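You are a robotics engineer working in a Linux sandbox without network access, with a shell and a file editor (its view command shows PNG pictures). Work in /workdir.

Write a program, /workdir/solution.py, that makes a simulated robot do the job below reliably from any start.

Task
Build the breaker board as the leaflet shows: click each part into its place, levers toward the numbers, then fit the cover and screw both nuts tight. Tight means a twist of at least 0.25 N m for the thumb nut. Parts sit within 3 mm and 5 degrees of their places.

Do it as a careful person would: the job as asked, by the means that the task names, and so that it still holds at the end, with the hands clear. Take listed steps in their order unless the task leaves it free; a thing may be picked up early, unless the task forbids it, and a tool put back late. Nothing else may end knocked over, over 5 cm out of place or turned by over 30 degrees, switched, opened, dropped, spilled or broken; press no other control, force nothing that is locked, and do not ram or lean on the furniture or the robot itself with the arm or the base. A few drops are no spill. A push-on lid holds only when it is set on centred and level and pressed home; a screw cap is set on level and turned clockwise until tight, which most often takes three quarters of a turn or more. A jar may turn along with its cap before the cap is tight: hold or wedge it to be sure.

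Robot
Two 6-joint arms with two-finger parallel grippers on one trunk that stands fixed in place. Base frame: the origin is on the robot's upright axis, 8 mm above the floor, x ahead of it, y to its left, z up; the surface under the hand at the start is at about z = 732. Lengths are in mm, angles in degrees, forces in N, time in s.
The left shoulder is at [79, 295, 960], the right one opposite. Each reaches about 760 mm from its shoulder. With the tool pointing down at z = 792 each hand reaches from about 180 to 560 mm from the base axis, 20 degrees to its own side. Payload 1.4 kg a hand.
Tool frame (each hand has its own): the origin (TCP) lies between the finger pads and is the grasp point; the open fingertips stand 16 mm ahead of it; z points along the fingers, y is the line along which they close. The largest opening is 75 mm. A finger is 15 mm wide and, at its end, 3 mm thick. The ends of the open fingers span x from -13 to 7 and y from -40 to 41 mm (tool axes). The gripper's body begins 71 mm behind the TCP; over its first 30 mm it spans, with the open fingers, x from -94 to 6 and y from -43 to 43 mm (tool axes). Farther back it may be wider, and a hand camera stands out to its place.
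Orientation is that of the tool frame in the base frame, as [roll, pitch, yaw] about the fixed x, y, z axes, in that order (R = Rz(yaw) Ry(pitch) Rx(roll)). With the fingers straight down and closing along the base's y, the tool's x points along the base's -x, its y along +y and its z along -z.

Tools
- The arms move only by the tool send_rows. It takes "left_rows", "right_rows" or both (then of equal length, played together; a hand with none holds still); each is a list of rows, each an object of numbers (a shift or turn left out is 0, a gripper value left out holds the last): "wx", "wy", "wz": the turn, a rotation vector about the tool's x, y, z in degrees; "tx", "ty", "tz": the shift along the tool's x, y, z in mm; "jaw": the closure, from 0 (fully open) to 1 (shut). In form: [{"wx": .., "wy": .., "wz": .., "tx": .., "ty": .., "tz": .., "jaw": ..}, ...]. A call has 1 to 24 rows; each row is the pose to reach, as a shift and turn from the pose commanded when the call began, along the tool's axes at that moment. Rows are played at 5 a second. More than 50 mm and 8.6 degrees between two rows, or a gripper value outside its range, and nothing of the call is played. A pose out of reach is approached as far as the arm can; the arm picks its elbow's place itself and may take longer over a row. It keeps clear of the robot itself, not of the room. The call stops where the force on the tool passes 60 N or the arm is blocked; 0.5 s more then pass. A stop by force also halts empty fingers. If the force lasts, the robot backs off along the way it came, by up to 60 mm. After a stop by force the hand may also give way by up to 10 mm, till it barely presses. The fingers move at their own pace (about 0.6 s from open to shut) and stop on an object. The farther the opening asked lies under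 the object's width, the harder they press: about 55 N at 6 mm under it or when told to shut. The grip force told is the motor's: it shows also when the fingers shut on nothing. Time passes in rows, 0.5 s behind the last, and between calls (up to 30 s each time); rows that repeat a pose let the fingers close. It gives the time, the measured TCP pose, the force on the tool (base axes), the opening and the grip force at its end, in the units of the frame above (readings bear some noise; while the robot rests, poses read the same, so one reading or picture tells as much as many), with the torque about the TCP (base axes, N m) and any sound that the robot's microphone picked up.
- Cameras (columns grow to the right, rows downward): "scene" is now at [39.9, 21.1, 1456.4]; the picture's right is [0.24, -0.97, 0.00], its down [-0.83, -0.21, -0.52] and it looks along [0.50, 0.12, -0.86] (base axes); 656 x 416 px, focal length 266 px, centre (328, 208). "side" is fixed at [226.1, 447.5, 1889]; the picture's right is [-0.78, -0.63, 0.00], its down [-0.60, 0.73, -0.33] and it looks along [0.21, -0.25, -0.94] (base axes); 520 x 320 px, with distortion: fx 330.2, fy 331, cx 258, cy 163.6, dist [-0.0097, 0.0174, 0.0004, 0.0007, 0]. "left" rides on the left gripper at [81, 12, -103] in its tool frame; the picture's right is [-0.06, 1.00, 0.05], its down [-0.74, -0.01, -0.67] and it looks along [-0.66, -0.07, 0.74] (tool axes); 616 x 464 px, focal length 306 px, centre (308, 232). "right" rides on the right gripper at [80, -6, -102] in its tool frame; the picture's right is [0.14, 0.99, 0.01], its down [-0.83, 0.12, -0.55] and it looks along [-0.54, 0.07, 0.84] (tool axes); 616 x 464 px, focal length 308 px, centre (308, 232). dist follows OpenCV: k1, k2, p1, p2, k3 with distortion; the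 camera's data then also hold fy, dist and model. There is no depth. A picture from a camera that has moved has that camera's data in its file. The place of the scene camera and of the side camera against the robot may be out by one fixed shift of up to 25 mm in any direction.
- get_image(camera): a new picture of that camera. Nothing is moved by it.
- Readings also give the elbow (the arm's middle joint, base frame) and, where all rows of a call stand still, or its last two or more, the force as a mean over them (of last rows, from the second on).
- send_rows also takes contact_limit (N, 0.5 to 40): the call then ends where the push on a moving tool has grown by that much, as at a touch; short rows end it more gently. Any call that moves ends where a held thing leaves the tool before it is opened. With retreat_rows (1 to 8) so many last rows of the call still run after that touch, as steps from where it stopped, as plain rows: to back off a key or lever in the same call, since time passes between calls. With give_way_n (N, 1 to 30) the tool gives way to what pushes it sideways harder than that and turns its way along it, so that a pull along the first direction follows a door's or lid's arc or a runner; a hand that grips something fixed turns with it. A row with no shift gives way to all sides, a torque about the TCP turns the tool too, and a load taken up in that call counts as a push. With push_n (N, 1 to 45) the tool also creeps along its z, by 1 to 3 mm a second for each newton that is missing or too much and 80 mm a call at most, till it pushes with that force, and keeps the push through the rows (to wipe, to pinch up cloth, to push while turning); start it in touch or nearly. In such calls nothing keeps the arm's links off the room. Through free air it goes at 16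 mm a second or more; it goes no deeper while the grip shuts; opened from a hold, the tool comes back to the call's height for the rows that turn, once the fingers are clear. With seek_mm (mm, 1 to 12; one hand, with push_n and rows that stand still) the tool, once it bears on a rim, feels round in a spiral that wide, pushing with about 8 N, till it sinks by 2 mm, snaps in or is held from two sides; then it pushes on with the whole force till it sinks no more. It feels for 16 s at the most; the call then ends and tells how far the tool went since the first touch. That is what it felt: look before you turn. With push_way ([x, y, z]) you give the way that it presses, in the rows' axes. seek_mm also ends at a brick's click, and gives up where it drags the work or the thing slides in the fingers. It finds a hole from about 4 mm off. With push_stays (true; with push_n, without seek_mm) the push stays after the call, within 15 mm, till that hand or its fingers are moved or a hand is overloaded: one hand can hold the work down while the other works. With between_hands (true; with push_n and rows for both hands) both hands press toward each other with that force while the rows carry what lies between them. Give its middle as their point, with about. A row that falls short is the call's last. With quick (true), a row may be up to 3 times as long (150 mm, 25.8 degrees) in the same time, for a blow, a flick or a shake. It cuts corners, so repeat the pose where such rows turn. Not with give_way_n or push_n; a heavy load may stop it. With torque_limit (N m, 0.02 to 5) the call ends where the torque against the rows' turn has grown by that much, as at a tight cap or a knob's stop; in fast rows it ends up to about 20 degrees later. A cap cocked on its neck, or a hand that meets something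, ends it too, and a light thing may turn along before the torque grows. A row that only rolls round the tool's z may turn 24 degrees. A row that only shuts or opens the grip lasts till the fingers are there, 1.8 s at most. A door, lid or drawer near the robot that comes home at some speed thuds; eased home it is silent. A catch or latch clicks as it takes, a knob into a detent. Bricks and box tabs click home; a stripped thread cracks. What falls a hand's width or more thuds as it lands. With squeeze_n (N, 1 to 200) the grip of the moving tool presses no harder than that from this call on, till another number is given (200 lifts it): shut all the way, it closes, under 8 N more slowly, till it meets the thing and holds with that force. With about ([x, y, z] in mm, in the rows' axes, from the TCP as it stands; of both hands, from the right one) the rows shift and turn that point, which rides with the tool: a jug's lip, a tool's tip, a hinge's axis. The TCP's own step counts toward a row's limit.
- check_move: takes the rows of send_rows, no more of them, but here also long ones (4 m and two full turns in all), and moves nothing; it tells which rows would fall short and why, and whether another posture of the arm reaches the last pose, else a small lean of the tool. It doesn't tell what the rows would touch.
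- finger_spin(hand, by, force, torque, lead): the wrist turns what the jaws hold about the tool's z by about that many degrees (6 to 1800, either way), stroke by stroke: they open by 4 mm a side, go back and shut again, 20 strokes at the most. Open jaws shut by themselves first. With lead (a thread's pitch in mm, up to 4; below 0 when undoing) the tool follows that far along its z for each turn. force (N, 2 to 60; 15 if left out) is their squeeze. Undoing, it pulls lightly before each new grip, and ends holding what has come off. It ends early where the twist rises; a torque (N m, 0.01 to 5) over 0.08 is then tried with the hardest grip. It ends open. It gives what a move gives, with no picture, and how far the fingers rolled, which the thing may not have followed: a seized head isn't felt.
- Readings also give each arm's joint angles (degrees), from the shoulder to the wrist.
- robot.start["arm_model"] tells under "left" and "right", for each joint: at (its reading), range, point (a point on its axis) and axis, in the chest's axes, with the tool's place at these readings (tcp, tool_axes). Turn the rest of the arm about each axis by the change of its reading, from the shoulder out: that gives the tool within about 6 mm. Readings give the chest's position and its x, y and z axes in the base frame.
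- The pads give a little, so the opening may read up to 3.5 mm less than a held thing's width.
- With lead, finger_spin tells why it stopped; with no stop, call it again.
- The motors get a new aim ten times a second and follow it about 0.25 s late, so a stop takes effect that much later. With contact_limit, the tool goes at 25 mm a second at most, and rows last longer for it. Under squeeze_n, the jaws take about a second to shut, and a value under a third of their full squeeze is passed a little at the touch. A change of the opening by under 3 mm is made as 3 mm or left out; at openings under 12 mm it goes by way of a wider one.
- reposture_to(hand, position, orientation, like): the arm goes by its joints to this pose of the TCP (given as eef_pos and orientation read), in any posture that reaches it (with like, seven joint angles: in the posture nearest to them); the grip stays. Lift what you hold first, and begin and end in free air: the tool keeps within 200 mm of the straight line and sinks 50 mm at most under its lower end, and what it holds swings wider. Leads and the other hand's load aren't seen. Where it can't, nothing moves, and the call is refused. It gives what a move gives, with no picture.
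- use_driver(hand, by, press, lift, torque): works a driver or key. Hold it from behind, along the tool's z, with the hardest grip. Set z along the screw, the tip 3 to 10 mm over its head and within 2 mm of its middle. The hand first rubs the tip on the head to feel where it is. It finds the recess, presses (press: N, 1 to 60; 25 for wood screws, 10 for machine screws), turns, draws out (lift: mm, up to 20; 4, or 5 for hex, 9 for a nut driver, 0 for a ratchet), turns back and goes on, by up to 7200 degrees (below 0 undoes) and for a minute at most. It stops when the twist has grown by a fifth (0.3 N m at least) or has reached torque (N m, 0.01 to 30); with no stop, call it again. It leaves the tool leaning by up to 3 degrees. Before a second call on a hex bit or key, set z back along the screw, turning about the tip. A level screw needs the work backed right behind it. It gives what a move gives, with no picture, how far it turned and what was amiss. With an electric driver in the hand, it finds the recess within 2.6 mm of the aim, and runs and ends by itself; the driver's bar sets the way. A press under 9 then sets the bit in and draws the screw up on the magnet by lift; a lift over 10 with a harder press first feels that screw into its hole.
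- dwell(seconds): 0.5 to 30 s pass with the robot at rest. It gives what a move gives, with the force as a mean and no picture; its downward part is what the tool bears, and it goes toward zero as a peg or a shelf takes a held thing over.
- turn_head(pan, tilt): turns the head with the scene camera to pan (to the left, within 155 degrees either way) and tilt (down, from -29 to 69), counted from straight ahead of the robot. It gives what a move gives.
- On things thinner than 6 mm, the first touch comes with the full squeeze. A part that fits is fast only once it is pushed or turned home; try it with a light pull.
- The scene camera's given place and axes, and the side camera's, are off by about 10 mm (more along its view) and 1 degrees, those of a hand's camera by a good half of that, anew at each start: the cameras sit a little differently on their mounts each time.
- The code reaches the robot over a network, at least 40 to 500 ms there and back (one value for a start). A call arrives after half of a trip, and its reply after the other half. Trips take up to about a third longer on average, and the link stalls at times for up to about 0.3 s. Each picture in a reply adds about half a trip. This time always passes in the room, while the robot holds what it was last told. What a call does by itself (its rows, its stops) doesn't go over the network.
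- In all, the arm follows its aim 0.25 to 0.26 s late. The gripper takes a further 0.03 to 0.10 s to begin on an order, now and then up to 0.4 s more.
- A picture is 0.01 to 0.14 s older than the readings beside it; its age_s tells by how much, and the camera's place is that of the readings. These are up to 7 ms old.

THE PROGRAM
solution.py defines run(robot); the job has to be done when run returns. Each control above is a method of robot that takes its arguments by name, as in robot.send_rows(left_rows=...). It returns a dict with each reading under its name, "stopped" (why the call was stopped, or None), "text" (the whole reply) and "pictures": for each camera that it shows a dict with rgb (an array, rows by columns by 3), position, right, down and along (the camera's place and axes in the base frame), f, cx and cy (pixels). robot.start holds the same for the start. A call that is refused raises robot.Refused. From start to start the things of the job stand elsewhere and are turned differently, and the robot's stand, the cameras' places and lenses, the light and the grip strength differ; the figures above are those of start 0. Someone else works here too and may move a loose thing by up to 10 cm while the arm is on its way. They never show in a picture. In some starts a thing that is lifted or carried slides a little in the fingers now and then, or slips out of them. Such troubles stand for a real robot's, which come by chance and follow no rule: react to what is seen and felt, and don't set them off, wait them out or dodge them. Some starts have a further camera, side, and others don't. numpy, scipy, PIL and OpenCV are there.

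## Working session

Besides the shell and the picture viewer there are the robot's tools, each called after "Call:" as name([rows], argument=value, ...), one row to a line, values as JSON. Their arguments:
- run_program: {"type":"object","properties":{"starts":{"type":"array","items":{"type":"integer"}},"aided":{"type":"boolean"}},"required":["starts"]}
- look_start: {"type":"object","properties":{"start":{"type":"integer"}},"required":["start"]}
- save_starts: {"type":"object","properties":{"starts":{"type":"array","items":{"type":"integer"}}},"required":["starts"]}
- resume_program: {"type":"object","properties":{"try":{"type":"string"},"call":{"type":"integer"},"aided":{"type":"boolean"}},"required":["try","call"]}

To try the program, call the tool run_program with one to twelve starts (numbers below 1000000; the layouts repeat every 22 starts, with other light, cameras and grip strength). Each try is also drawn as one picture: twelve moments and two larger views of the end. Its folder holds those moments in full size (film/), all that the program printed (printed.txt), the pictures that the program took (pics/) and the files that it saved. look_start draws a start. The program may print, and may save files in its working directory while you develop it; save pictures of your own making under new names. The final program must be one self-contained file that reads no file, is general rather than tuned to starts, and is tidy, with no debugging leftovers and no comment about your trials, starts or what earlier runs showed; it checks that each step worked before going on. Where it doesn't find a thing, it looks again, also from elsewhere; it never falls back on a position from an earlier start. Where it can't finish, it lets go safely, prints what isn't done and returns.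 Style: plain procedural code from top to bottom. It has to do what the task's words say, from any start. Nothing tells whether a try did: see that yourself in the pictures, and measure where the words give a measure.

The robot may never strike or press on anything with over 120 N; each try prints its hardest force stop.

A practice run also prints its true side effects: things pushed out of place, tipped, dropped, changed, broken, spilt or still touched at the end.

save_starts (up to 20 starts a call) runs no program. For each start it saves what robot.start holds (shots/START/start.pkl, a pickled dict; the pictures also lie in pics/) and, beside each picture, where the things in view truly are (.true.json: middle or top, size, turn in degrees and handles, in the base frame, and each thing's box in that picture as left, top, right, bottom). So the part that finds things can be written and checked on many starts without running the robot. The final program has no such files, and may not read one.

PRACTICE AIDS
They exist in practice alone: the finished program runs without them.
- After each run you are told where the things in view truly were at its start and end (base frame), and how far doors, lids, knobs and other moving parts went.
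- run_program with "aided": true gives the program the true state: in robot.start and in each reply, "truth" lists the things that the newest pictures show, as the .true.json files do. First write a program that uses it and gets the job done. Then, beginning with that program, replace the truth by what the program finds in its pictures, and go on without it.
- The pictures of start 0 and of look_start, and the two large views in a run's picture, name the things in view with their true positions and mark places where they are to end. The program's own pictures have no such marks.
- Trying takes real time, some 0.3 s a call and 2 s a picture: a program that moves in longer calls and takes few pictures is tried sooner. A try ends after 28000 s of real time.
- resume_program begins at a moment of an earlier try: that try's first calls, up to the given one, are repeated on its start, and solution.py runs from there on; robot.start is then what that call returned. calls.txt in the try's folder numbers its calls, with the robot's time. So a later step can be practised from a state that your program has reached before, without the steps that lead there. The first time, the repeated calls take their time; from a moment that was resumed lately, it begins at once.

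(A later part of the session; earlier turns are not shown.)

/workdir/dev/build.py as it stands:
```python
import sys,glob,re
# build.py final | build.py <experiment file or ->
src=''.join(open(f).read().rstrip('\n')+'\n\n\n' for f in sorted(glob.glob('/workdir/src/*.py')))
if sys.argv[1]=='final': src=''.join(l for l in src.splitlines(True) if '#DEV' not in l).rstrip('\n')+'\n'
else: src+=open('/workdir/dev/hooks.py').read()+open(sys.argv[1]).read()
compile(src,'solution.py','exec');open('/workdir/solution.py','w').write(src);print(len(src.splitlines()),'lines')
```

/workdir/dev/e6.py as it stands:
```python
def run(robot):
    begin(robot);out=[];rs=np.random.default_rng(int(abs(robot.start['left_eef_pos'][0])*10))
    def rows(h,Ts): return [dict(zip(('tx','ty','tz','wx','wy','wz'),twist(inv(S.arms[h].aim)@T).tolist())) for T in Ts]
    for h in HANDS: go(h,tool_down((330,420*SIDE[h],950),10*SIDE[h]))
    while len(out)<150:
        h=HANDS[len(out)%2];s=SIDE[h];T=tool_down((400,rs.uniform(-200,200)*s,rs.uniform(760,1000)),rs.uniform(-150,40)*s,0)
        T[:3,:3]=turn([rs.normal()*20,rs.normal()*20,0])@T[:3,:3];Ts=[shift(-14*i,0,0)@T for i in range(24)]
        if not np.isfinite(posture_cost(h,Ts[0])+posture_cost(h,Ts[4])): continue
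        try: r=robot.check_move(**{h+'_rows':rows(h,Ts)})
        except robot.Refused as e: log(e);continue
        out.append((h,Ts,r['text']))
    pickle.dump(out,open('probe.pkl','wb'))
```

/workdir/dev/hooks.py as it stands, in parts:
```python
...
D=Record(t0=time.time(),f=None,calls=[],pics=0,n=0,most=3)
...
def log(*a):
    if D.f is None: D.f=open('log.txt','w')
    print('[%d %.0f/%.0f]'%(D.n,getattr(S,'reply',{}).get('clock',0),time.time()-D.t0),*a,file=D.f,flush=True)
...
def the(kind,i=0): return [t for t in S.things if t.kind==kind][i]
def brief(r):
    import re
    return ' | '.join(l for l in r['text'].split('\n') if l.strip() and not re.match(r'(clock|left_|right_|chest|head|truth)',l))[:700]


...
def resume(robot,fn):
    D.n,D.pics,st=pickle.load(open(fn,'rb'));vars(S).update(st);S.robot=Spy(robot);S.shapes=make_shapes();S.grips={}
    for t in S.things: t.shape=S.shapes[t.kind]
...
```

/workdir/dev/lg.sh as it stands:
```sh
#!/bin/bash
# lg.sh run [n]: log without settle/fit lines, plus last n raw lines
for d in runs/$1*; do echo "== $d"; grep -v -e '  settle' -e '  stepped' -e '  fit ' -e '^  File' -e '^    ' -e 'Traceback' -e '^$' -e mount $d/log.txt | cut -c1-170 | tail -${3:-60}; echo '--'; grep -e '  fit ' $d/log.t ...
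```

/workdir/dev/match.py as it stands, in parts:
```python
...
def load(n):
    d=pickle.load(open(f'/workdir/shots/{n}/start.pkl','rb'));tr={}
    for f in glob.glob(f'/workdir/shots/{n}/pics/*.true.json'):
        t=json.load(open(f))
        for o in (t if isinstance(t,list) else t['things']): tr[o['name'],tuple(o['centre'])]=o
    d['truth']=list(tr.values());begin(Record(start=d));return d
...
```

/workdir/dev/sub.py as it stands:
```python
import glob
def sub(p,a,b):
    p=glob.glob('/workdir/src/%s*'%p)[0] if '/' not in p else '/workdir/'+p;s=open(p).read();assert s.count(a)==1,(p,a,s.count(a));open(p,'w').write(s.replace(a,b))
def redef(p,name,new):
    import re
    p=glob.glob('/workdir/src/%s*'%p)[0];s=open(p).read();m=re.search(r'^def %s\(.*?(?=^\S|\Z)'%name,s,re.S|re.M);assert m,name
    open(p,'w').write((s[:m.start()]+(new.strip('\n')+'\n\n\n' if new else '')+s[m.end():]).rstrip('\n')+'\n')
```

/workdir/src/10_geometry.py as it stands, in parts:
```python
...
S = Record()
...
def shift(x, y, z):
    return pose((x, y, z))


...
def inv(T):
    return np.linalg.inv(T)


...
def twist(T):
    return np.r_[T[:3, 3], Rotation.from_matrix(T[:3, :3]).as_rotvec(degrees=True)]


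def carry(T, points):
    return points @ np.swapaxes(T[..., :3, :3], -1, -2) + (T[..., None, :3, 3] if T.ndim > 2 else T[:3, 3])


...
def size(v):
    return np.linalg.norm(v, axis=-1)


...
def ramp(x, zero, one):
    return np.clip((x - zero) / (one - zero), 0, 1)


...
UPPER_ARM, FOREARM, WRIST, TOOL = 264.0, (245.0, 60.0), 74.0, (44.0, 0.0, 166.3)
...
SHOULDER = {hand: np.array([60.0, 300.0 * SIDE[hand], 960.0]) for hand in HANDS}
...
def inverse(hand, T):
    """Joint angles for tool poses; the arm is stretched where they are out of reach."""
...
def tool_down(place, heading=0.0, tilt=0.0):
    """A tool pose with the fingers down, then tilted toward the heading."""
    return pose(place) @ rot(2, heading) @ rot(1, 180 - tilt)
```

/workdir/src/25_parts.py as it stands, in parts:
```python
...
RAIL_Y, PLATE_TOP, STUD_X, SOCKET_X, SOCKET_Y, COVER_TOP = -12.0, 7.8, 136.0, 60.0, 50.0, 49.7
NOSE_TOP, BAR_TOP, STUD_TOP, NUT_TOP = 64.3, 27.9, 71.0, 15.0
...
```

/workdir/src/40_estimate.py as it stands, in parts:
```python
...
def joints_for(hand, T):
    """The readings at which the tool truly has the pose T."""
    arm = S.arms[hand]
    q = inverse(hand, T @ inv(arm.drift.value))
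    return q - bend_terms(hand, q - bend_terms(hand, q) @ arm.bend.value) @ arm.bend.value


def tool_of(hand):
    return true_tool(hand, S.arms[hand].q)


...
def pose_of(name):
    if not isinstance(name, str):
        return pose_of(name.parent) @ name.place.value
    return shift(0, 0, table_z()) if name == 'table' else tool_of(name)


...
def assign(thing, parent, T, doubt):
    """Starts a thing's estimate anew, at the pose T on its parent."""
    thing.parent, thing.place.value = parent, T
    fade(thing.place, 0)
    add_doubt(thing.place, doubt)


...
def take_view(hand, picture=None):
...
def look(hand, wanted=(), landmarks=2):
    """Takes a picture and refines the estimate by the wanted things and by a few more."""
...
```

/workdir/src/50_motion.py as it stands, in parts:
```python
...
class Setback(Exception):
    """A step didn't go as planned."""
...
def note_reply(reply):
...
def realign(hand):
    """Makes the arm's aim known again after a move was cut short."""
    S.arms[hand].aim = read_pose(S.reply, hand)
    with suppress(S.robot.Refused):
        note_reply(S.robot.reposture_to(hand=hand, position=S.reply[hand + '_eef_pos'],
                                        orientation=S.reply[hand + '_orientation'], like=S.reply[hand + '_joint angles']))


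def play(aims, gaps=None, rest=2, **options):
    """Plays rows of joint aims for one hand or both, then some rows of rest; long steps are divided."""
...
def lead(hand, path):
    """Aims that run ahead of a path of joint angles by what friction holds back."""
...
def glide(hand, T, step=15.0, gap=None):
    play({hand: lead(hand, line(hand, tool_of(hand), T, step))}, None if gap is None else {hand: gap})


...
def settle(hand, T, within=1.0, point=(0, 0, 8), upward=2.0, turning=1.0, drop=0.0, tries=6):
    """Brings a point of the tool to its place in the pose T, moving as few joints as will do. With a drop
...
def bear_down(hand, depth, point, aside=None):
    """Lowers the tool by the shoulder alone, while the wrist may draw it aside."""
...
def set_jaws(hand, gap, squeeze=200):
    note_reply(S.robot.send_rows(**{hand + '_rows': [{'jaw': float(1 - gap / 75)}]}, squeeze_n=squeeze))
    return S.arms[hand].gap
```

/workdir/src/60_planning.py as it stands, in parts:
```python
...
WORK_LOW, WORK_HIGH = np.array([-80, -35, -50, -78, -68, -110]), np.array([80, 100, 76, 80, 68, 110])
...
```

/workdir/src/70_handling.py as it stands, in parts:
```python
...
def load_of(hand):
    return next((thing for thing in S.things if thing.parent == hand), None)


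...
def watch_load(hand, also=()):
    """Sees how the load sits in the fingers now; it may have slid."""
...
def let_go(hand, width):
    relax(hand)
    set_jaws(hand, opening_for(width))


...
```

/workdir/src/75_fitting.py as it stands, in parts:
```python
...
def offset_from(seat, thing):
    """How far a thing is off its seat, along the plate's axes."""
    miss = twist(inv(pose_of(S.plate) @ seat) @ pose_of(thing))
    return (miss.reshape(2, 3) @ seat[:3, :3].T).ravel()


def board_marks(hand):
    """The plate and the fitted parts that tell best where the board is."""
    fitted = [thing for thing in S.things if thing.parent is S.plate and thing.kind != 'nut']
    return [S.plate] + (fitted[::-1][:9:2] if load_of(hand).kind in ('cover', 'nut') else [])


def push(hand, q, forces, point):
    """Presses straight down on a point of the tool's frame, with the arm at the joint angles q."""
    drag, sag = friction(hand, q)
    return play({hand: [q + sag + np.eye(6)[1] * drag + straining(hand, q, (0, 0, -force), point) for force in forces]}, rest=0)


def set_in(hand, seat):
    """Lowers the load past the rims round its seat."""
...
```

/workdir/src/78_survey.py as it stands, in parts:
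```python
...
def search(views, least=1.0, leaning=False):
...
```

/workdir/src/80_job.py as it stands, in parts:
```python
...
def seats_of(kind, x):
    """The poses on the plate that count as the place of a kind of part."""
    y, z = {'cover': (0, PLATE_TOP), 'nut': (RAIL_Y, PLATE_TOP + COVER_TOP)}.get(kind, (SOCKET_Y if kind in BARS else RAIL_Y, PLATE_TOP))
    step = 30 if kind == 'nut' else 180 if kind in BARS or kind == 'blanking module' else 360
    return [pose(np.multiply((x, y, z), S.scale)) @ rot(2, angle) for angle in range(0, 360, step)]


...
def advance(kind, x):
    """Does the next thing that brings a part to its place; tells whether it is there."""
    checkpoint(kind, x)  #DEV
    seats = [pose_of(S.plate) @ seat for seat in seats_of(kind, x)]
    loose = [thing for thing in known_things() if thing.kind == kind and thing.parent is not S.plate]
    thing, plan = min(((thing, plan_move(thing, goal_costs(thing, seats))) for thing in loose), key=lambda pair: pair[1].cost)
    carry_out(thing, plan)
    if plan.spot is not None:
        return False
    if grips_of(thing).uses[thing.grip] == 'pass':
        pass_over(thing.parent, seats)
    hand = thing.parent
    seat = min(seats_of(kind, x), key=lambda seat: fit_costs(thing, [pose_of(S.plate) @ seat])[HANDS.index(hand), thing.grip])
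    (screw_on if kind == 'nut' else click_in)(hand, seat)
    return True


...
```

```bash
cd /workdir && cat > /tmp/a.py <<'E'
exec(open('/workdir/dev/lib.py').read())
import re,collections
BB=np.array([(-10, 38, -15, 62), (-10, -38, -15, 62), (-58, 0, -68, 102), (94, 0, -122, 47)],float)
o=pickle.load(open('runs/021_start1/probe.pkl','rb'))+pickle.load(open('runs/020_start1/probe.pkl','rb'));R=[];C=collections.Counter()
def room(h,T):
    m=carry(T,BB[:,:3]);return (size(np.maximum(np.abs(m)-(127,380,833),0))-BB[:,3]).min(),(size(np.maximum(np.c_[size((m-SHOULDER[h])[:,:2]),np.abs(m[:,2]-900)-70],0))-BB[:,3]).min()
for h,Ts,t in o:
    m=re.search(r'\(row (\d+): ([^;]*); short by ([\d.]+)',t);C[m and m[2]]+=1
    k=int(m[1])-1 if m else 24
    if m and 'body' in m[2]:
        T=shift(float(m[3]),0,0)@Ts[k]
        if abs(room(h,T)[0])>15: print('B',np.round(room(h,T)),T[:3,3].round(),inverse(h,T).round())
    elif k and room(h,Ts[k-1])[0]<-15: print('F',np.round(room(h,Ts[k-1])),Ts[k-1][:3,3].round())
print(C)
E
python3 /tmp/a.py
```

```text
B [-15.  55.] [ 222. -252.  809.] [-23.  15.  58.  39.  24.  80.]
B [23. 53.] [ 181. -417.  838.] [-47.   8.  44.  49.   5.  -7.]
B [17. 29.] [ 194. -310.  825.] [ 10.   9.  50.  47. -15.  13.]
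B [-21.  42.] [ 180. -280.  784.] [ 16.  15.  55.  36.   1. -23.]
B [19. 37.] [ 96. 460. 847.] [ 85. -11.  56.  41.  -2. -22.]
B [ 20. 122.] [267. 381. 772.] [ 43.  18.  54.  23. -14. -77.]
B [-25.  17.] [ 190. -291.  849.] [ -4. -34.  67.  54.  -9. 100.]
B [17. 75.] [280. 371. 782.] [ 30.   3.  68.  -4. -10. -28.]
B [25. 16.] [ 121. -473.  829.] [-62. -20.  67.  22. -13.  15.]
B [17. 16.] [ 222. -300.  802.] [-18. -12.  71.  18.  13.  17.]
B [ 26. 132.] [227. 457. 757.] [ 56.  20.  51.  23.  -2. -85.]
B [26. 27.] [ 216. -265.  819.] [ 11. -13.  64.  29.  -4.  23.]
B [24. 58.] [141. 459. 846.] [ 69.   0.  47.  46. -12.  23.]
B [-24.  76.] [ 197. -374.  802.] [-36.   2.  58.  34.  -3.  42.]
B [ 17. 112.] [ 243. -499.  758.] [-43.  24.  43.  15.  -8.   1.]
B [24. 73.] [ 180. -414.  810.] [-46.  20.  41.  48.   6. -14.]
B [-27.  14.] [ 187. -294.  849.] [  8. -36.  68.  55. -18. 106.]
B [-18.  57.] [ 192. -324.  786.] [-10.   0.  65.  28. -10.  40.]
B [17. 29.] [197. 275. 841.] [-9.  5. 48. 51. -1.  1.]
B [47. 26.] [227. 363. 837.] [ 2. -4. 55. 36. 19.  3.]
B [40. 19.] [240. 315. 822.] [ 29.  -2.  60.  28. -26.  -1.]
B [18. 35.] [ 141. -469.  795.] [-36.  15.  55.  25. -33.   4.]
B [ 28. 113.] [204. 473. 820.] [ 40. -18.  75.   3.   2.  55.]
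B [16. 22.] [197. 358. 782.] [25.  1. 65. 22. -7. 20.]
B [21. 23.] [222. 333. 804.] [23.  0. 59. 28. -9. -8.]
B [ 23. 120.] [ 232. -520.  762.] [-61.  20.  50.   5.  10.  21.]
B [59. 13.] [162. 184. 949.] [-69. -48.  53.  56.  16.  12.]
B [100. 146.] [127.  74. 997.] [-97.   0.  18.  82.  47. -64.]
B [107. 211.] [133.   1. 984.] [-85.   9.   5.  79.  31. -91.]
B [ 59. 202.] [ 83. -26. 958.] [-78. -11.  36.  37.  -1. -81.]
B [27. 81.] [  94. -162.  936.] [ 97.   5.  31.  85. -29.  55.]
B [ 22. 178.] [ 89.   9. 904.] [-89.   5.  26.  49.  -1.  41.]
B [25. 80.] [145. 136. 941.] [-96.  10.  31.  81.  48. -49.]
B [28. 30.] [ 199. -143.  872.] [ 35. -31.  66.  24.  13.  15.]
B [ 73. 247.] [ 95.  30. 964.] [ 98.  27.  -9.  81. -20. -39.]
B [ 49. 151.] [103.  52. 927.] [-83.  -4.  29.  65.  18. -95.]
B [ 42. 197.] [133.  14. 920.] [-86.   7.  22.  62.  33. -87.]
B [19. 50.] [ 140. -175.  914.] [ 26. -48.  62.  54.  18.  37.]
B [ 16. 287.] [231.  87. 804.] [ 72.  48. -11.  51. -23.  26.]
B [53. 28.] [ 93. 161. 946.] [-31. -37.  54.  71. -24. -62.]
B [44. 32.] [ 205. -170.  895.] [ 39. -24.  52.  43.  -0.  15.]
Counter({"the arm would meet the robot's body": 184, None: 63, 'joint 4 at its end (1 is at the shoulder)': 3})
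```

```bash
cd /workdir && python3 - <<'E'
exec(open('dev/sub.py').read())
redef('60','posture_cost','''
def body_room(hand, tools):
    """How far the gripper stays from the robot's own stand and shoulder."""
    balls = np.array([(-10, 38, -15, 62), (-10, -38, -15, 62), (-58, 0, -68, 102), (94, 0, -122, 47.0)])
    middles = carry(tools, balls[:, :3])
    stand = size(np.maximum(np.abs(middles) - (127, 410, 833), 0))
    shoulder = size((middles - SHOULDER[hand])[..., :2]) - 25
    return (np.minimum(stand, shoulder) - balls[:, 3]).min(-1)


def posture_cost(hand, tools):
    q, room = inverse(hand, tools), body_room(hand, tools)
    margin = np.minimum(q - WORK_LOW, WORK_HIGH - q)
    cost = ramp(margin, 18, 0) ** 2 @ [2, 2, 2, 1, 2, 1.5] + 6 * ramp(q[..., 2], 15, -50) ** 2 + 5 * ramp(room, 55, 22) ** 2
    wrist = tools[..., :3, 3] - tools[..., :3, :3] @ np.array(TOOL)
    clear = (size((wrist - SHOULDER[hand])[..., :2]) > 170) & (wrist[..., 0] > 150) & (room > 22)
    return np.where((margin.min(-1) > 0) & clear, cost, np.inf)
''')
redef('75','screw_on','''
def thread_on(hand, seat):
    """Slips a nut over its stud, down to where the thread begins."""
    nut = load_of(hand)
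    foot = set_in(hand, seat)
    push(hand, joints_for(hand, pose_of(S.plate) @ shift(0, 0, 5) @ seat @ inv(nut.place.value)), (2, 4, 4), foot)
    watch_load(hand, board_marks(hand))
    height = offset_from(seat, nut)[2]
    log('  NUT ON', offset_from(seat, nut))  #DEV
    if height > 8.5:
        raise Setback('the nut is caught on its stud')
    let_go(hand, S.arms[hand].gap - 10)
    assign(nut, S.plate, shift(0, 0, height) @ seat, np.diag([0.3, 0.3, 1, 0.5, 0.5, 1]) ** 2)


def twirl_pose(nut, angle, height=0.0):
    """The tool round a nut on its stud, turned by an angle from where the fingers have most room."""
    place = nut.place.value[:3, 3] + (0, 0, NUT_TOP * S.scale + 7.5 + height)
    return pose_of(S.plate) @ tool_down(place, 180 * (place[0] > 0) + angle) @ shift(5, 0, 0)


def twirl(hand, nut, first, last, gap=None):
    angles = np.linspace(first, last, 2 + int(abs(last - first) / 7))[1:]
    return play({hand: lead(hand, [joints_for(hand, twirl_pose(nut, angle)) for angle in angles])})
''')
sub('80','screw_on if','thread_on if')
E
cat > dev/e7.py <<'E'
def nut_truth(hand):
    take_view(hand);t=[t for t in D.truth if 'nut' in t['name'] and t['centre'][2]>780];p=[t for t in D.truth if 'cover' in t['name']]
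    return [(t['centre'],t['yaw']) for t in t+p]
def run(robot):
    resume(robot,'/workdir/runs/021_start1/cp285.pkl');note_reply(robot.start);hand='left';a=S.arms[hand];nut=load_of(hand);seat=seats_of('nut',-STUD_X)[0]
    try:
        w=a.gap;let_go(hand,w-10);assign(nut,S.plate,shift(0,0,5)@seat,np.diag([.3,.3,1,.5,.5,1])**2)
        glide(hand,shift(0,0,25)@tool_of(hand));glide(hand,twirl_pose(nut,0,15));look(hand,[S.plate,the('cover'),nut],0)
        settle(hand,twirl_pose(nut,0),1.5,upward=3,drop=14,tries=3);bear_down(hand,tool_of(hand)[2,3]-twirl_pose(nut,0)[2,3],(0,0,8));at=0
        for k in range(22):
            twirl(hand,nut,at,35);off=twist(inv(twirl_pose(nut,35))@tool_of(hand));t0=nut_truth(hand) if k<4 else ''
            g=set_jaws(hand,0,15);r=twirl(hand,nut,35,-35);at=-35
            log(k,'off',off[:3],g,'lag',(inverse(hand,a.aim)-a.q)[5].round(2),'T',r[hand+'_torque'][2],t0 and t0[0][1],nut_truth(hand),'heard' in r['text'] and brief(r))
            set_jaws(hand,w+9)
    except Exception: log(traceback.format_exc())
E
python3 dev/build.py dev/e7.py; sed -n 30,36p runs/021_start1/calls.txt
```

```text
2123 lines
30 77.5 s get_image
31 81.2 s send_rows
32 81.3 s get_image
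33 83.6 s send_rows
34 83.8 s get_image
35 86.6 s send_rows
36 86.7 s get_image
```

Call:
resume_program(try="021_start1", call=285, aided=true)

```text
start 1: the program ran to its end; ended at 685 s after 122 calls; force stops 0; side effects: the hand isn't clear of nb plate; picture: runs/022_start1/film.png
truly, at the start (base frame, mm): breaker board back plate middle [562.0, 89.0, 766.0], turned -88.0 degrees; breaker board cover middle [529.0, 414.0, 765.0], turned -88.0 degrees; main switch middle [384.0, 523.0, 750.0], turned -8.0 degrees; earth leakage unit middle [586.0, -500.0, 750.0], turned -19.0 degrees; surge arrester middle [408.0, 199.0, 767.0], turned 122.0 degrees; stove circuit breaker middle [621.0, -122.0, 767.0], turned -88.0 degrees; geyser circuit breaker middle [395.0, 393.0, 767.0], turned -108.0 degrees; plug circuit breaker middle [549.0, -179.0, 767.0], turned -66.0 degrees; plug circuit breaker middle [528.0, -409.0, 767.0], turned 125.0 degrees; light circuit breaker middle [529.0, -319.0, 767.0], turned -62.0 degrees; light circuit breaker middle [411.0, -370.0, 767.0], turned -72.0 degrees; blanking module middle [234.0, 434.0, 741.0], turned -169.0 degrees; neutral bar middle [396.0, 311.0, 738.0], turned -93.0 degrees; earth bar middle [411.0, -133.0, 738.0], turned -49.0 degrees; thumb nut middle [414.0, -232.0, 739.0], turned 173.0 degrees; thumb nut middle [413.0, 129.0, 739.0], turned -9.0 degrees
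truly, at the end (base frame, mm): breaker board back plate middle [349.0, 47.0, 766.0], turned -83.0 degrees; breaker board cover middle [349.0, 47.0, 770.0], turned -83.0 degrees; main switch middle [384.0, 523.0, 750.0], turned -8.0 degrees; earth leakage unit middle [586.0, -500.0, 750.0], turned -19.0 degrees; surge arrester middle [281.0, 305.0, 767.0], turned 53.0 degrees; stove circuit breaker middle [621.0, -122.0, 767.0], turned -88.0 degrees; geyser circuit breaker middle [395.0, 393.0, 767.0], turned -108.0 degrees; plug circuit breaker middle [549.0, -179.0, 767.0], turned -66.0 degrees; plug circuit breaker middle [528.0, -409.0, 767.0], turned 125.0 degrees; light circuit breaker middle [529.0, -319.0, 767.0], turned -62.0 degrees; light circuit breaker middle [411.0, -370.0, 767.0], turned -72.0 degrees; blanking module middle [234.0, 434.0, 741.0], turned -169.0 degrees; neutral bar middle [396.0, 311.0, 738.0], turned -93.0 degrees; earth bar middle [392.0, -306.0, 738.0], turned 23.0 degrees; thumb nut middle [414.0, -232.0, 739.0], turned 173.0 degrees; thumb nut middle [322.0, 175.0, 795.0], turned -115.0 degrees
```

```bash
cd /workdir && dev/lg.sh 022
```

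```text
== runs/022_start1
[298 479/72] 0 off [ 1.14 -2.38  0.54] 23.2 lag 1.14 T 0.05 -29.0 [([323.0, 175.0, 798.0], -99.0), ([350.0, 47.0, 770.0], -83.0)] False
[304 489/85] 1 off [-1.06  0.25 -0.35] 23.2 lag 1.63 T 0.07 -99.0 [([323.0, 175.0, 798.0], -167.0), ([350.0, 47.0, 770.0], -83.0)] False
[310 498/98] 2 off [ 0.03 -1.    0.55] 23.2 lag 1.84 T 0.1 -167.0 [([323.0, 175.0, 798.0], 125.0), ([350.0, 47.0, 770.0], -83.0)] False
[316 508/110] 3 off [-0.14 -0.64  0.77] 22.9 lag 1.4 T 0.05 124.0 [([323.0, 175.0, 798.0], 56.0), ([350.0, 47.0, 770.0], -83.0)] False
[321 518/124] 4 off [ 0.1  -0.91 -0.91] 22.3 lag 1.34 T 0.08  [([323.0, 175.0, 798.0], -12.0), ([350.0, 47.0, 770.0], -83.0)] False
[326 528/138] 5 off [-0.43 -0.35  0.24] 22.3 lag 1.62 T 0.13  [([323.0, 175.0, 798.0], -82.0), ([350.0, 47.0, 770.0], -83.0)] False
[331 538/151] 6 off [ 0.04 -1.35 -0.04] 22.3 lag 1.28 T 0.08  [([322.0, 175.0, 797.0], -152.0), ([350.0, 47.0, 770.0], -83.0)] False
[336 547/164] 7 off [ 0.37 -0.02  0.04] 22.6 lag 1.73 T 0.1  [([322.0, 175.0, 797.0], 138.0), ([350.0, 47.0, 770.0], -83.0)] False
[341 557/177] 8 off [ 0.43 -1.48 -0.13] 22.6 lag 1.36 T 0.1  [([322.0, 175.0, 797.0], 67.0), ([350.0, 47.0, 770.0], -83.0)] False
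[346 567/189] 9 off [ 1.06 -0.99 -0.43] 22.9 lag 1.71 T 0.1  [([322.0, 175.0, 797.0], -3.0), ([350.0, 47.0, 770.0], -83.0)] False
[351 576/201] 10 off [ 0.75 -0.98  0.1 ] 22.9 lag 1.65 T 0.09  [([322.0, 175.0, 797.0], -72.0), ([350.0, 47.0, 770.0], -83.0)] False
[356 586/213] 11 off [ 0.44 -2.26  0.66] 23.2 lag 1.65 T 0.08  [([322.0, 175.0, 796.0], -143.0), ([350.0, 47.0, 770.0], -83.0)] False
[361 595/226] 12 off [ 0.01 -1.53  0.94] 23.2 lag 1.27 T 0.12  [([322.0, 175.0, 796.0], 147.0), ([350.0, 47.0, 770.0], -83.0)] False
[366 606/239] 13 off [ 0.3  -1.86  0.04] 23.2 lag 1.97 T 0.13  [([322.0, 175.0, 796.0], 78.0), ([350.0, 47.0, 770.0], -83.0)] False
[371 615/251] 14 off [-0.31 -0.91 -0.75] 23.2 lag 1.98 T 0.08  [([322.0, 175.0, 796.0], 9.0), ([350.0, 47.0, 770.0], -83.0)] False
[376 625/263] 15 off [-0.71 -1.43  1.07] 22.9 lag 1.56 T 0.1  [([322.0, 175.0, 796.0], -60.0), ([350.0, 47.0, 770.0], -83.0)] False
[381 635/276] 16 off [-0.03 -1.61  0.86] 23.2 lag 1.86 T 0.12  [([322.0, 175.0, 795.0], -129.0), ([350.0, 47.0, 770.0], -83.0)] False
[386 645/288] 17 off [-0.95 -0.46  0.26] 22.9 lag 1.61 T 0.12  [([322.0, 175.0, 795.0], 162.0), ([350.0, 47.0, 770.0], -83.0)] False
[391 654/301] 18 off [-0.06 -1.64  0.87] 22.6 lag 2.05 T 0.08  [([322.0, 175.0, 795.0], 96.0), ([350.0, 47.0, 770.0], -83.0)] False
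[396 664/315] 19 off [-0.69 -1.96  0.97] 22.3 lag 1.85 T 0.09  [([322.0, 175.0, 795.0], 26.0), ([350.0, 47.0, 770.0], -83.0)] False
[401 674/329] 20 off [-1.05 -2.34  1.56] 22.3 lag 1.91 T 0.1  [([322.0, 175.0, 795.0], -44.0), ([349.0, 47.0, 770.0], -83.0)] False
[406 683/343] 21 off [-2.21 -1.34  0.58] 22.3 lag 1.74 T 0.1  [([322.0, 175.0, 795.0], -115.0), ([349.0, 47.0, 770.0], -83.0)] False
--
[290 466/57]     fit 84 plate no m0.43 n90 s2.9 [ 1.8  3.1  0.9  0.1 -0.1  0. ]
[290 466/58]     fit 84 cover OK m0.69 n97 s1.2 [ 1.8 -0.3  1.3 -0.  -0.5  0. ]
[290 466/58]     fit 84 nut OK m0.48 n62 s0.8 [ 0.6 -0.2  0.3  0.1  0.4  0. ]
```

```bash
cd /workdir && tail -2 runs/022_start1/calls.txt; cat > dev/e7.py <<'E'
def nut_truth(hand):
    take_view(hand);t=[t for t in D.truth if 'nut' in t['name'] and t['centre'][2]>780];p=[t for t in D.truth if 'cover' in t['name']]
    return [(t['centre'],t['yaw']) for t in t+p]
def run(robot):
    resume(robot,'/workdir/runs/021_start1/cp285.pkl');note_reply(robot.start);hand='left';a=S.arms[hand];nut=load_of(hand);seat=seats_of('nut',-STUD_X)[0]
    try:
        w=22;assign(nut,S.plate,shift(0,0,1)@seat,np.diag([.3,.3,1,.5,.5,1])**2);realign(hand);at=-35
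        for k in range(6):
            twirl(hand,nut,at,35);off=twist(inv(twirl_pose(nut,35))@tool_of(hand));t0=nut_truth(hand)
            g=set_jaws(hand,0,15);r=twirl(hand,nut,35,-35);at=-35
            log(k,'off',off[:3],g,'lag',(inverse(hand,a.aim)-a.q)[5].round(2),'T',r[hand+'_torque'][2],t0 and t0[0][1],nut_truth(hand),'heard' in r['text'] and brief(r))
            set_jaws(hand,w+9)
        twirl(hand,nut,at,20);set_jaws(hand,0);at=20
        for k in range(14):
            r=twirl(hand,nut,at,at-2);at-=2
            log(k,a.gap,'lag',(inverse(hand,a.aim)-a.q).round(2),'T',r[hand+'_torque'][2],nut_truth(hand),'heard' in r['text'] and brief(r))
        log([t for t in D.truth if 'nut' in t['name']])
    except Exception: log(traceback.format_exc())
E
python3 dev/build.py dev/e7.py
```

```text
406 683.5 s get_image
407 684.6 s send_rows
2126 lines
```

Call:
resume_program(try="022_start1", call=407, aided=true)

```text
start 1: the program ran to its end; ended at 770 s after 67 calls; force stops 0; side effects: nb nut1 is still touched; picture: runs/023_start1/film.png
truly, at the start (base frame, mm): breaker board back plate middle [562.0, 89.0, 766.0], turned -88.0 degrees; breaker board cover middle [529.0, 414.0, 765.0], turned -88.0 degrees; main switch middle [384.0, 523.0, 750.0], turned -8.0 degrees; earth leakage unit middle [586.0, -500.0, 750.0], turned -19.0 degrees; surge arrester middle [408.0, 199.0, 767.0], turned 122.0 degrees; stove circuit breaker middle [621.0, -122.0, 767.0], turned -88.0 degrees; geyser circuit breaker middle [395.0, 393.0, 767.0], turned -108.0 degrees; plug circuit breaker middle [549.0, -179.0, 767.0], turned -66.0 degrees; plug circuit breaker middle [528.0, -409.0, 767.0], turned 125.0 degrees; light circuit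 breaker middle [529.0, -319.0, 767.0], turned -62.0 degrees; light circuit breaker middle [411.0, -370.0, 767.0], turned -72.0 degrees; blanking module middle [234.0, 434.0, 741.0], turned -169.0 degrees; neutral bar middle [396.0, 311.0, 738.0], turned -93.0 degrees; earth bar middle [411.0, -133.0, 738.0], turned -49.0 degrees; thumb nut middle [414.0, -232.0, 739.0], turned 173.0 degrees; thumb nut middle [413.0, 129.0, 739.0], turned -9.0 degrees
truly, at the end (base frame, mm): breaker board back plate middle [349.0, 47.0, 766.0], turned -83.0 degrees; breaker board cover middle [349.0, 47.0, 770.0], turned -83.0 degrees; main switch middle [384.0, 523.0, 750.0], turned -8.0 degrees; earth leakage unit middle [586.0, -500.0, 750.0], turned -19.0 degrees; surge arrester middle [281.0, 305.0, 767.0], turned 53.0 degrees; stove circuit breaker middle [621.0, -122.0, 767.0], turned -88.0 degrees; geyser circuit breaker middle [395.0, 393.0, 767.0], turned -108.0 degrees; plug circuit breaker middle [549.0, -179.0, 767.0], turned -66.0 degrees; plug circuit breaker middle [528.0, -409.0, 767.0], turned 125.0 degrees; light circuit breaker middle [529.0, -319.0, 767.0], turned -62.0 degrees; light circuit breaker middle [411.0, -370.0, 767.0], turned -72.0 degrees; blanking module middle [234.0, 434.0, 741.0], turned -169.0 degrees; neutral bar middle [396.0, 311.0, 738.0], turned -93.0 degrees; earth bar middle [392.0, -306.0, 738.0], turned 23.0 degrees; thumb nut middle [414.0, -232.0, 739.0], turned 173.0 degrees; thumb nut middle [322.0, 175.0, 793.0], turned 159.0 degrees
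```

```bash
cd /workdir && dev/lg.sh 023; tail -1 runs/023*/log.txt | cut -c1-700
```

```text
== runs/023_start1
[291 694/295] 0 off [ 0.65 -1.44  0.08] 22.6 lag 1.26 T 0.1 -115.0 [([322.0, 175.0, 794.0], 175.0), ([349.0, 47.0, 770.0], -83.0)] False
[297 704/310] 1 off [ 0.66 -0.8   0.47] 22.9 lag 1.38 T 0.06 175.0 [([322.0, 175.0, 794.0], 104.0), ([349.0, 47.0, 770.0], -83.0)] False
[303 714/323] 2 off [ 1.18 -1.78  0.98] 22.9 lag 1.47 T 0.08 104.0 [([322.0, 175.0, 794.0], 34.0), ([349.0, 47.0, 770.0], -83.0)] False
[309 724/337] 3 off [ 0.29 -1.41  0.6 ] 23.2 lag 1.37 T 0.09 34.0 [([322.0, 175.0, 794.0], -36.0), ([349.0, 47.0, 770.0], -83.0)] False
[315 733/351] 4 off [ 0.63 -1.35  0.08] 23.2 lag 1.42 T 0.1 -36.0 [([322.0, 175.0, 794.0], -106.0), ([349.0, 47.0, 770.0], -83.0)] False
[321 743/365] 5 off [ 0.12 -0.35  0.87] 23.2 lag 1.27 T 0.1 -106.0 [([322.0, 175.0, 793.0], -176.0), ([350.0, 47.0, 770.0], -83.0)] False
[326 750/374] 0 22.0 lag [-0.16 -1.15  0.97 -1.39  1.48  1.7 ] T 0.11 [([321.0, 175.0, 793.0], -177.0), ([349.0, 47.0, 770.0], -83.0)] False
[328 751/378] 1 22.0 lag [-0.3  -1.17  0.98 -1.46  1.46  1.6 ] T 0.07 [([321.0, 175.0, 793.0], -179.0), ([349.0, 47.0, 770.0], -83.0)] False
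[330 753/382] 2 22.0 lag [-0.31 -1.23  1.07 -1.53  1.46  1.58] T 0.12 [([322.0, 175.0, 793.0], 179.0), ([349.0, 47.0, 770.0], -83.0)] False
[332 754/386] 3 22.0 lag [-0.33 -1.28  1.14 -1.61  1.43  1.46] T 0.11 [([322.0, 175.0, 793.0], 177.0), ([349.0, 47.0, 770.0], -83.0)] False
[334 756/390] 4 22.0 lag [-0.21 -1.09  0.86 -1.37  1.43  1.29] T 0.06 [([322.0, 175.0, 793.0], 175.0), ([349.0, 47.0, 770.0], -83.0)] False
[336 757/394] 5 22.0 lag [ 0.04 -1.01  0.76 -1.26  1.36  1.52] T 0.09 [([322.0, 175.0, 793.0], 173.0), ([349.0, 47.0, 770.0], -83.0)] False
[338 759/398] 6 22.0 lag [-0.2  -1.06  0.83 -1.27  1.34  1.71] T 0.11 [([322.0, 175.0, 793.0], 172.0), ([349.0, 47.0, 770.0], -83.0)] False
[340 760/402] 7 22.0 lag [ 0.23 -1.18  1.   -1.35  1.1   2.  ] T 0.08 [([322.0, 175.0, 793.0], 170.0), ([349.0, 47.0, 770.0], -83.0)] False
[342 762/406] 8 22.0 lag [-0.22 -1.14  0.96 -1.44  0.76  1.57] T 0.12 [([322.0, 175.0, 793.0], 168.0), ([349.0, 47.0, 770.0], -83.0)] False
[344 764/410] 9 22.0 lag [ 0.05 -0.89  0.67 -1.1   0.76  1.57] T 0.12 [([322.0, 175.0, 793.0], 166.0), ([349.0, 47.0, 770.0], -83.0)] False
[346 765/414] 10 22.0 lag [-0.05 -1.13  0.98  0.74  0.76  1.85] T 0.07 [([322.0, 175.0, 793.0], 164.0), ([349.0, 47.0, 770.0], -83.0)] False
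[348 766/418] 11 22.0 lag [ 0.46 -1.24  1.1  -1.49  0.77  2.05] T 0.1 [([322.0, 175.0, 793.0], 163.0), ([349.0, 47.0, 770.0], -83.0)] False
[350 768/422] 12 22.0 lag [-0.12 -1.04  0.84 -1.28  0.77  1.59] T 0.09 [([322.0, 175.0, 793.0], 160.0), ([349.0, 47.0, 770.0], -83.0)] False
[352 770/426] 13 22.0 lag [ 0.47 -1.22  1.09 -1.38  0.77  2.16] T 0.13 [([322.0, 175.0, 793.0], 159.0), ([349.0, 47.0, 770.0], -83.0)] False
[352 770/426] [{'name': 'thumb nut', 'centre': [414.0, -232.0, 739.0], 'size': [24.0, 23.0, 14.0], 'yaw': 173.0, 'tilt': 0, 'foot_top_z': [732.0, 747.0]}, {'name': 'thumb
--
[352 770/426] [{'name': 'thumb nut', 'centre': [414.0, -232.0, 739.0], 'size': [24.0, 23.0, 14.0], 'yaw': 173.0, 'tilt': 0, 'foot_top_z': [732.0, 747.0]}, {'name': 'thumb nut', 'centre': [322.0, 175.0, 793.0], 'size': [24.0, 23.0, 14.0], 'yaw': 159.0, 'tilt': 0, 'foot_top_z': [786.0, 801.0]}]
```

```bash
cd /workdir && tail -1 runs/023_start1/calls.txt; python3 - <<'E'
exec(open('dev/sub.py').read())
sub('dev/e7.py','realign(hand);at=-35','realign(hand);at=-8;set_jaws(hand,w+9)')
sub('dev/e7.py','range(6)','range(12)')
sub('dev/e7.py','''            set_jaws(hand,w+9)
''','''            lag=(inverse(hand,a.aim)-a.q)[5];set_jaws(hand,w+9)
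            if r[hand+'_torque'][2]>.2 or lag>3: break
''')
sub('dev/e7.py',"log([t for t in D.truth if 'nut' in t['name']])",'')
E
python3 dev/build.py dev/e7.py
```

```text
474 769.7 s get_image
2127 lines
```

Call:
resume_program(try="023_start1", call=474, aided=true)

```text
start 1: the program ran to its end; ended at 919 s after 104 calls; force stops 0; side effects: nb nut1 is still touched; picture: runs/024_start1/film.png
truly, at the start (base frame, mm): breaker board back plate middle [562.0, 89.0, 766.0], turned -88.0 degrees; breaker board cover middle [529.0, 414.0, 765.0], turned -88.0 degrees; main switch middle [384.0, 523.0, 750.0], turned -8.0 degrees; earth leakage unit middle [586.0, -500.0, 750.0], turned -19.0 degrees; surge arrester middle [408.0, 199.0, 767.0], turned 122.0 degrees; stove circuit breaker middle [621.0, -122.0, 767.0], turned -88.0 degrees; geyser circuit breaker middle [395.0, 393.0, 767.0], turned -108.0 degrees; plug circuit breaker middle [549.0, -179.0, 767.0], turned -66.0 degrees; plug circuit breaker middle [528.0, -409.0, 767.0], turned 125.0 degrees; light circuit breaker middle [529.0, -319.0, 767.0], turned -62.0 degrees; light circuit breaker middle [411.0, -370.0, 767.0], turned -72.0 degrees; blanking module middle [234.0, 434.0, 741.0], turned -169.0 degrees; neutral bar middle [396.0, 311.0, 738.0], turned -93.0 degrees; earth bar middle [411.0, -133.0, 738.0], turned -49.0 degrees; thumb nut middle [414.0, -232.0, 739.0], turned 173.0 degrees; thumb nut middle [413.0, 129.0, 739.0], turned -9.0 degrees
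truly, at the end (base frame, mm): breaker board back plate middle [349.0, 47.0, 766.0], turned -83.0 degrees; breaker board cover middle [350.0, 47.0, 770.0], turned -83.0 degrees; main switch middle [384.0, 523.0, 750.0], turned -8.0 degrees; earth leakage unit middle [586.0, -500.0, 750.0], turned -19.0 degrees; surge arrester middle [281.0, 305.0, 767.0], turned 53.0 degrees; stove circuit breaker middle [621.0, -122.0, 767.0], turned -88.0 degrees; geyser circuit breaker middle [395.0, 393.0, 767.0], turned -108.0 degrees; plug circuit breaker middle [549.0, -179.0, 767.0], turned -66.0 degrees; plug circuit breaker middle [528.0, -409.0, 767.0], turned 125.0 degrees; light circuit breaker middle [529.0, -319.0, 767.0], turned -62.0 degrees; light circuit breaker middle [411.0, -370.0, 767.0], turned -72.0 degrees; blanking module middle [234.0, 434.0, 741.0], turned -169.0 degrees; neutral bar middle [396.0, 311.0, 738.0], turned -93.0 degrees; earth bar middle [392.0, -306.0, 738.0], turned 23.0 degrees; thumb nut middle [414.0, -232.0, 739.0], turned 173.0 degrees; thumb nut middle [322.0, 175.0, 793.0], turned -82.0 degrees
```

```bash
cd /workdir && dev/lg.sh 024
```

```text
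== runs/024_start1
[292 779/147] 0 off [ 0.8  -0.86  0.54] 22.9 lag 1.33 T 0.09 159.0 [([322.0, 175.0, 793.0], 90.0), ([349.0, 47.0, 770.0], -83.0)] False
[298 789/162] 1 off [-0.96 -1.53  0.04] 22.6 lag 1.53 T 0.06 90.0 [([322.0, 175.0, 793.0], 23.0), ([349.0, 47.0, 770.0], -83.0)] False
[304 799/176] 2 off [-0.21 -1.32 -0.11] 22.3 lag 1.98 T 0.18 24.0 [([322.0, 175.0, 793.0], -45.0), ([349.0, 47.0, 770.0], -83.0)] False
[310 810/190] 3 off [ 0.56 -1.14  0.47] 22.3 lag 1.18 T 0.12 -45.0 [([322.0, 175.0, 793.0], -59.0), ([349.0, 47.0, 770.0], -83.0)] False
[316 820/204] 4 off [ 0.8   1.24 -0.49] 23.2 lag 1.24 T 0.17 -59.0 [([322.0, 175.0, 793.0], -59.0), ([349.0, 47.0, 770.0], -83.0)] False
[322 831/218] 5 off [1.15 0.28 0.18] 22.9 lag 1.26 T 0.12 -59.0 [([322.0, 175.0, 793.0], -59.0), ([349.0, 47.0, 770.0], -83.0)] False
[328 841/231] 6 off [0.71 0.02 0.37] 22.9 lag 2.23 T 0.17 -59.0 [([322.0, 175.0, 793.0], -59.0), ([350.0, 47.0, 770.0], -83.0)] False
[334 851/244] 7 off [ 0.44 -2.3  -0.41] 23.2 lag 1.35 T 0.13 -59.0 [([322.0, 175.0, 793.0], -60.0), ([350.0, 47.0, 770.0], -83.0)] False
[340 862/258] 8 off [ 0.77  0.84 -0.21] 23.2 lag 1.18 T 0.13 -60.0 [([322.0, 175.0, 793.0], -60.0), ([350.0, 47.0, 770.0], -83.0)] False
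[346 872/272] 9 off [ 0.64 -0.19 -0.7 ] 22.9 lag 1.12 T 0.06 -60.0 [([322.0, 175.0, 793.0], -60.0), ([350.0, 47.0, 770.0], -83.0)] False
[352 882/285] 10 off [ 0.92  0.97 -0.11] 23.2 lag 1.0 T 0.1 -60.0 [([322.0, 175.0, 793.0], -60.0), ([350.0, 47.0, 770.0], -83.0)] False
[358 893/298] 11 off [1.55 1.42 0.35] 23.2 lag 1.47 T 0.1 -60.0 [([322.0, 175.0, 793.0], -60.0), ([350.0, 47.0, 770.0], -83.0)] False
[363 899/306] 0 22.0 lag [-0.38  1.25  0.98 -1.75 -1.18  2.51] T 0.26 [([322.0, 175.0, 793.0], -61.0), ([350.0, 47.0, 770.0], -83.0)] False
[365 901/310] 1 22.0 lag [-0.49 -0.72  1.18 -1.82  1.34  3.5 ] T 0.41 [([322.0, 175.0, 793.0], -62.0), ([350.0, 47.0, 770.0], -83.0)] False
[367 902/313] 2 22.0 lag [-0.54 -0.94  1.2  -1.89  1.23  3.35] T 0.48 [([322.0, 175.0, 793.0], -64.0), ([350.0, 47.0, 770.0], -83.0)] False
[369 904/317] 3 22.0 lag [-0.61 -0.95  1.24 -1.91  1.24  3.68] T 0.49 [([322.0, 175.0, 793.0], -65.0), ([350.0, 47.0, 770.0], -83.0)] False
[371 905/320] 4 22.0 lag [-0.64 -0.88  1.16 -1.83  1.24  3.65] T 0.5 [([322.0, 175.0, 793.0], -67.0), ([350.0, 47.0, 770.0], -83.0)] False
[373 907/324] 5 22.0 lag [-0.7  -0.37  0.98 -1.58  1.25  3.8 ] T 0.56 [([322.0, 175.0, 793.0], -69.0), ([350.0, 47.0, 770.0], -83.0)] False
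[375 908/328] 6 22.0 lag [-0.65  0.45  1.21 -1.67  1.36  4.45] T 0.56 [([322.0, 175.0, 793.0], -70.0), ([350.0, 47.0, 770.0], -83.0)] False
[377 910/332] 7 22.0 lag [-0.58 -1.    1.33 -1.75  1.36  4.42] T 0.56 [([322.0, 175.0, 793.0], -72.0), ([350.0, 47.0, 770.0], -83.0)] False
[379 911/336] 8 22.0 lag [-0.6  -1.03  1.36 -1.83  1.36  4.6 ] T 0.66 [([322.0, 175.0, 793.0], -74.0), ([350.0, 47.0, 770.0], -83.0)] False
[381 913/340] 9 22.0 lag [-0.66 -1.1   1.49 -1.92  1.36  4.84] T 0.68 [([322.0, 175.0, 793.0], -76.0), ([350.0, 47.0, 770.0], -83.0)] False
[383 914/344] 10 22.0 lag [-0.71 -0.87  1.19 -1.67  1.36  4.91] T 0.68 [([322.0, 175.0, 793.0], -77.0), ([350.0, 47.0, 770.0], -83.0)] False
[385 916/348] 11 22.0 lag [-0.75 -0.91  1.26 -1.68  1.36  4.97] T 0.75 [([322.0, 175.0, 793.0], -79.0), ([350.0, 47.0, 770.0], -83.0)] False
[387 917/352] 12 22.0 lag [-0.73 -0.94  1.31 -1.68  1.36  5.29] T 0.76 [([322.0, 175.0, 793.0], -81.0), ([350.0, 47.0, 770.0], -83.0)] False
[389 919/356] 13 22.0 lag [-0.75 -1.09  1.52 -1.77  1.36  5.67] T 0.78 [([322.0, 175.0, 793.0], -82.0), ([350.0, 47.0, 770.0], -83.0)] False
--
```

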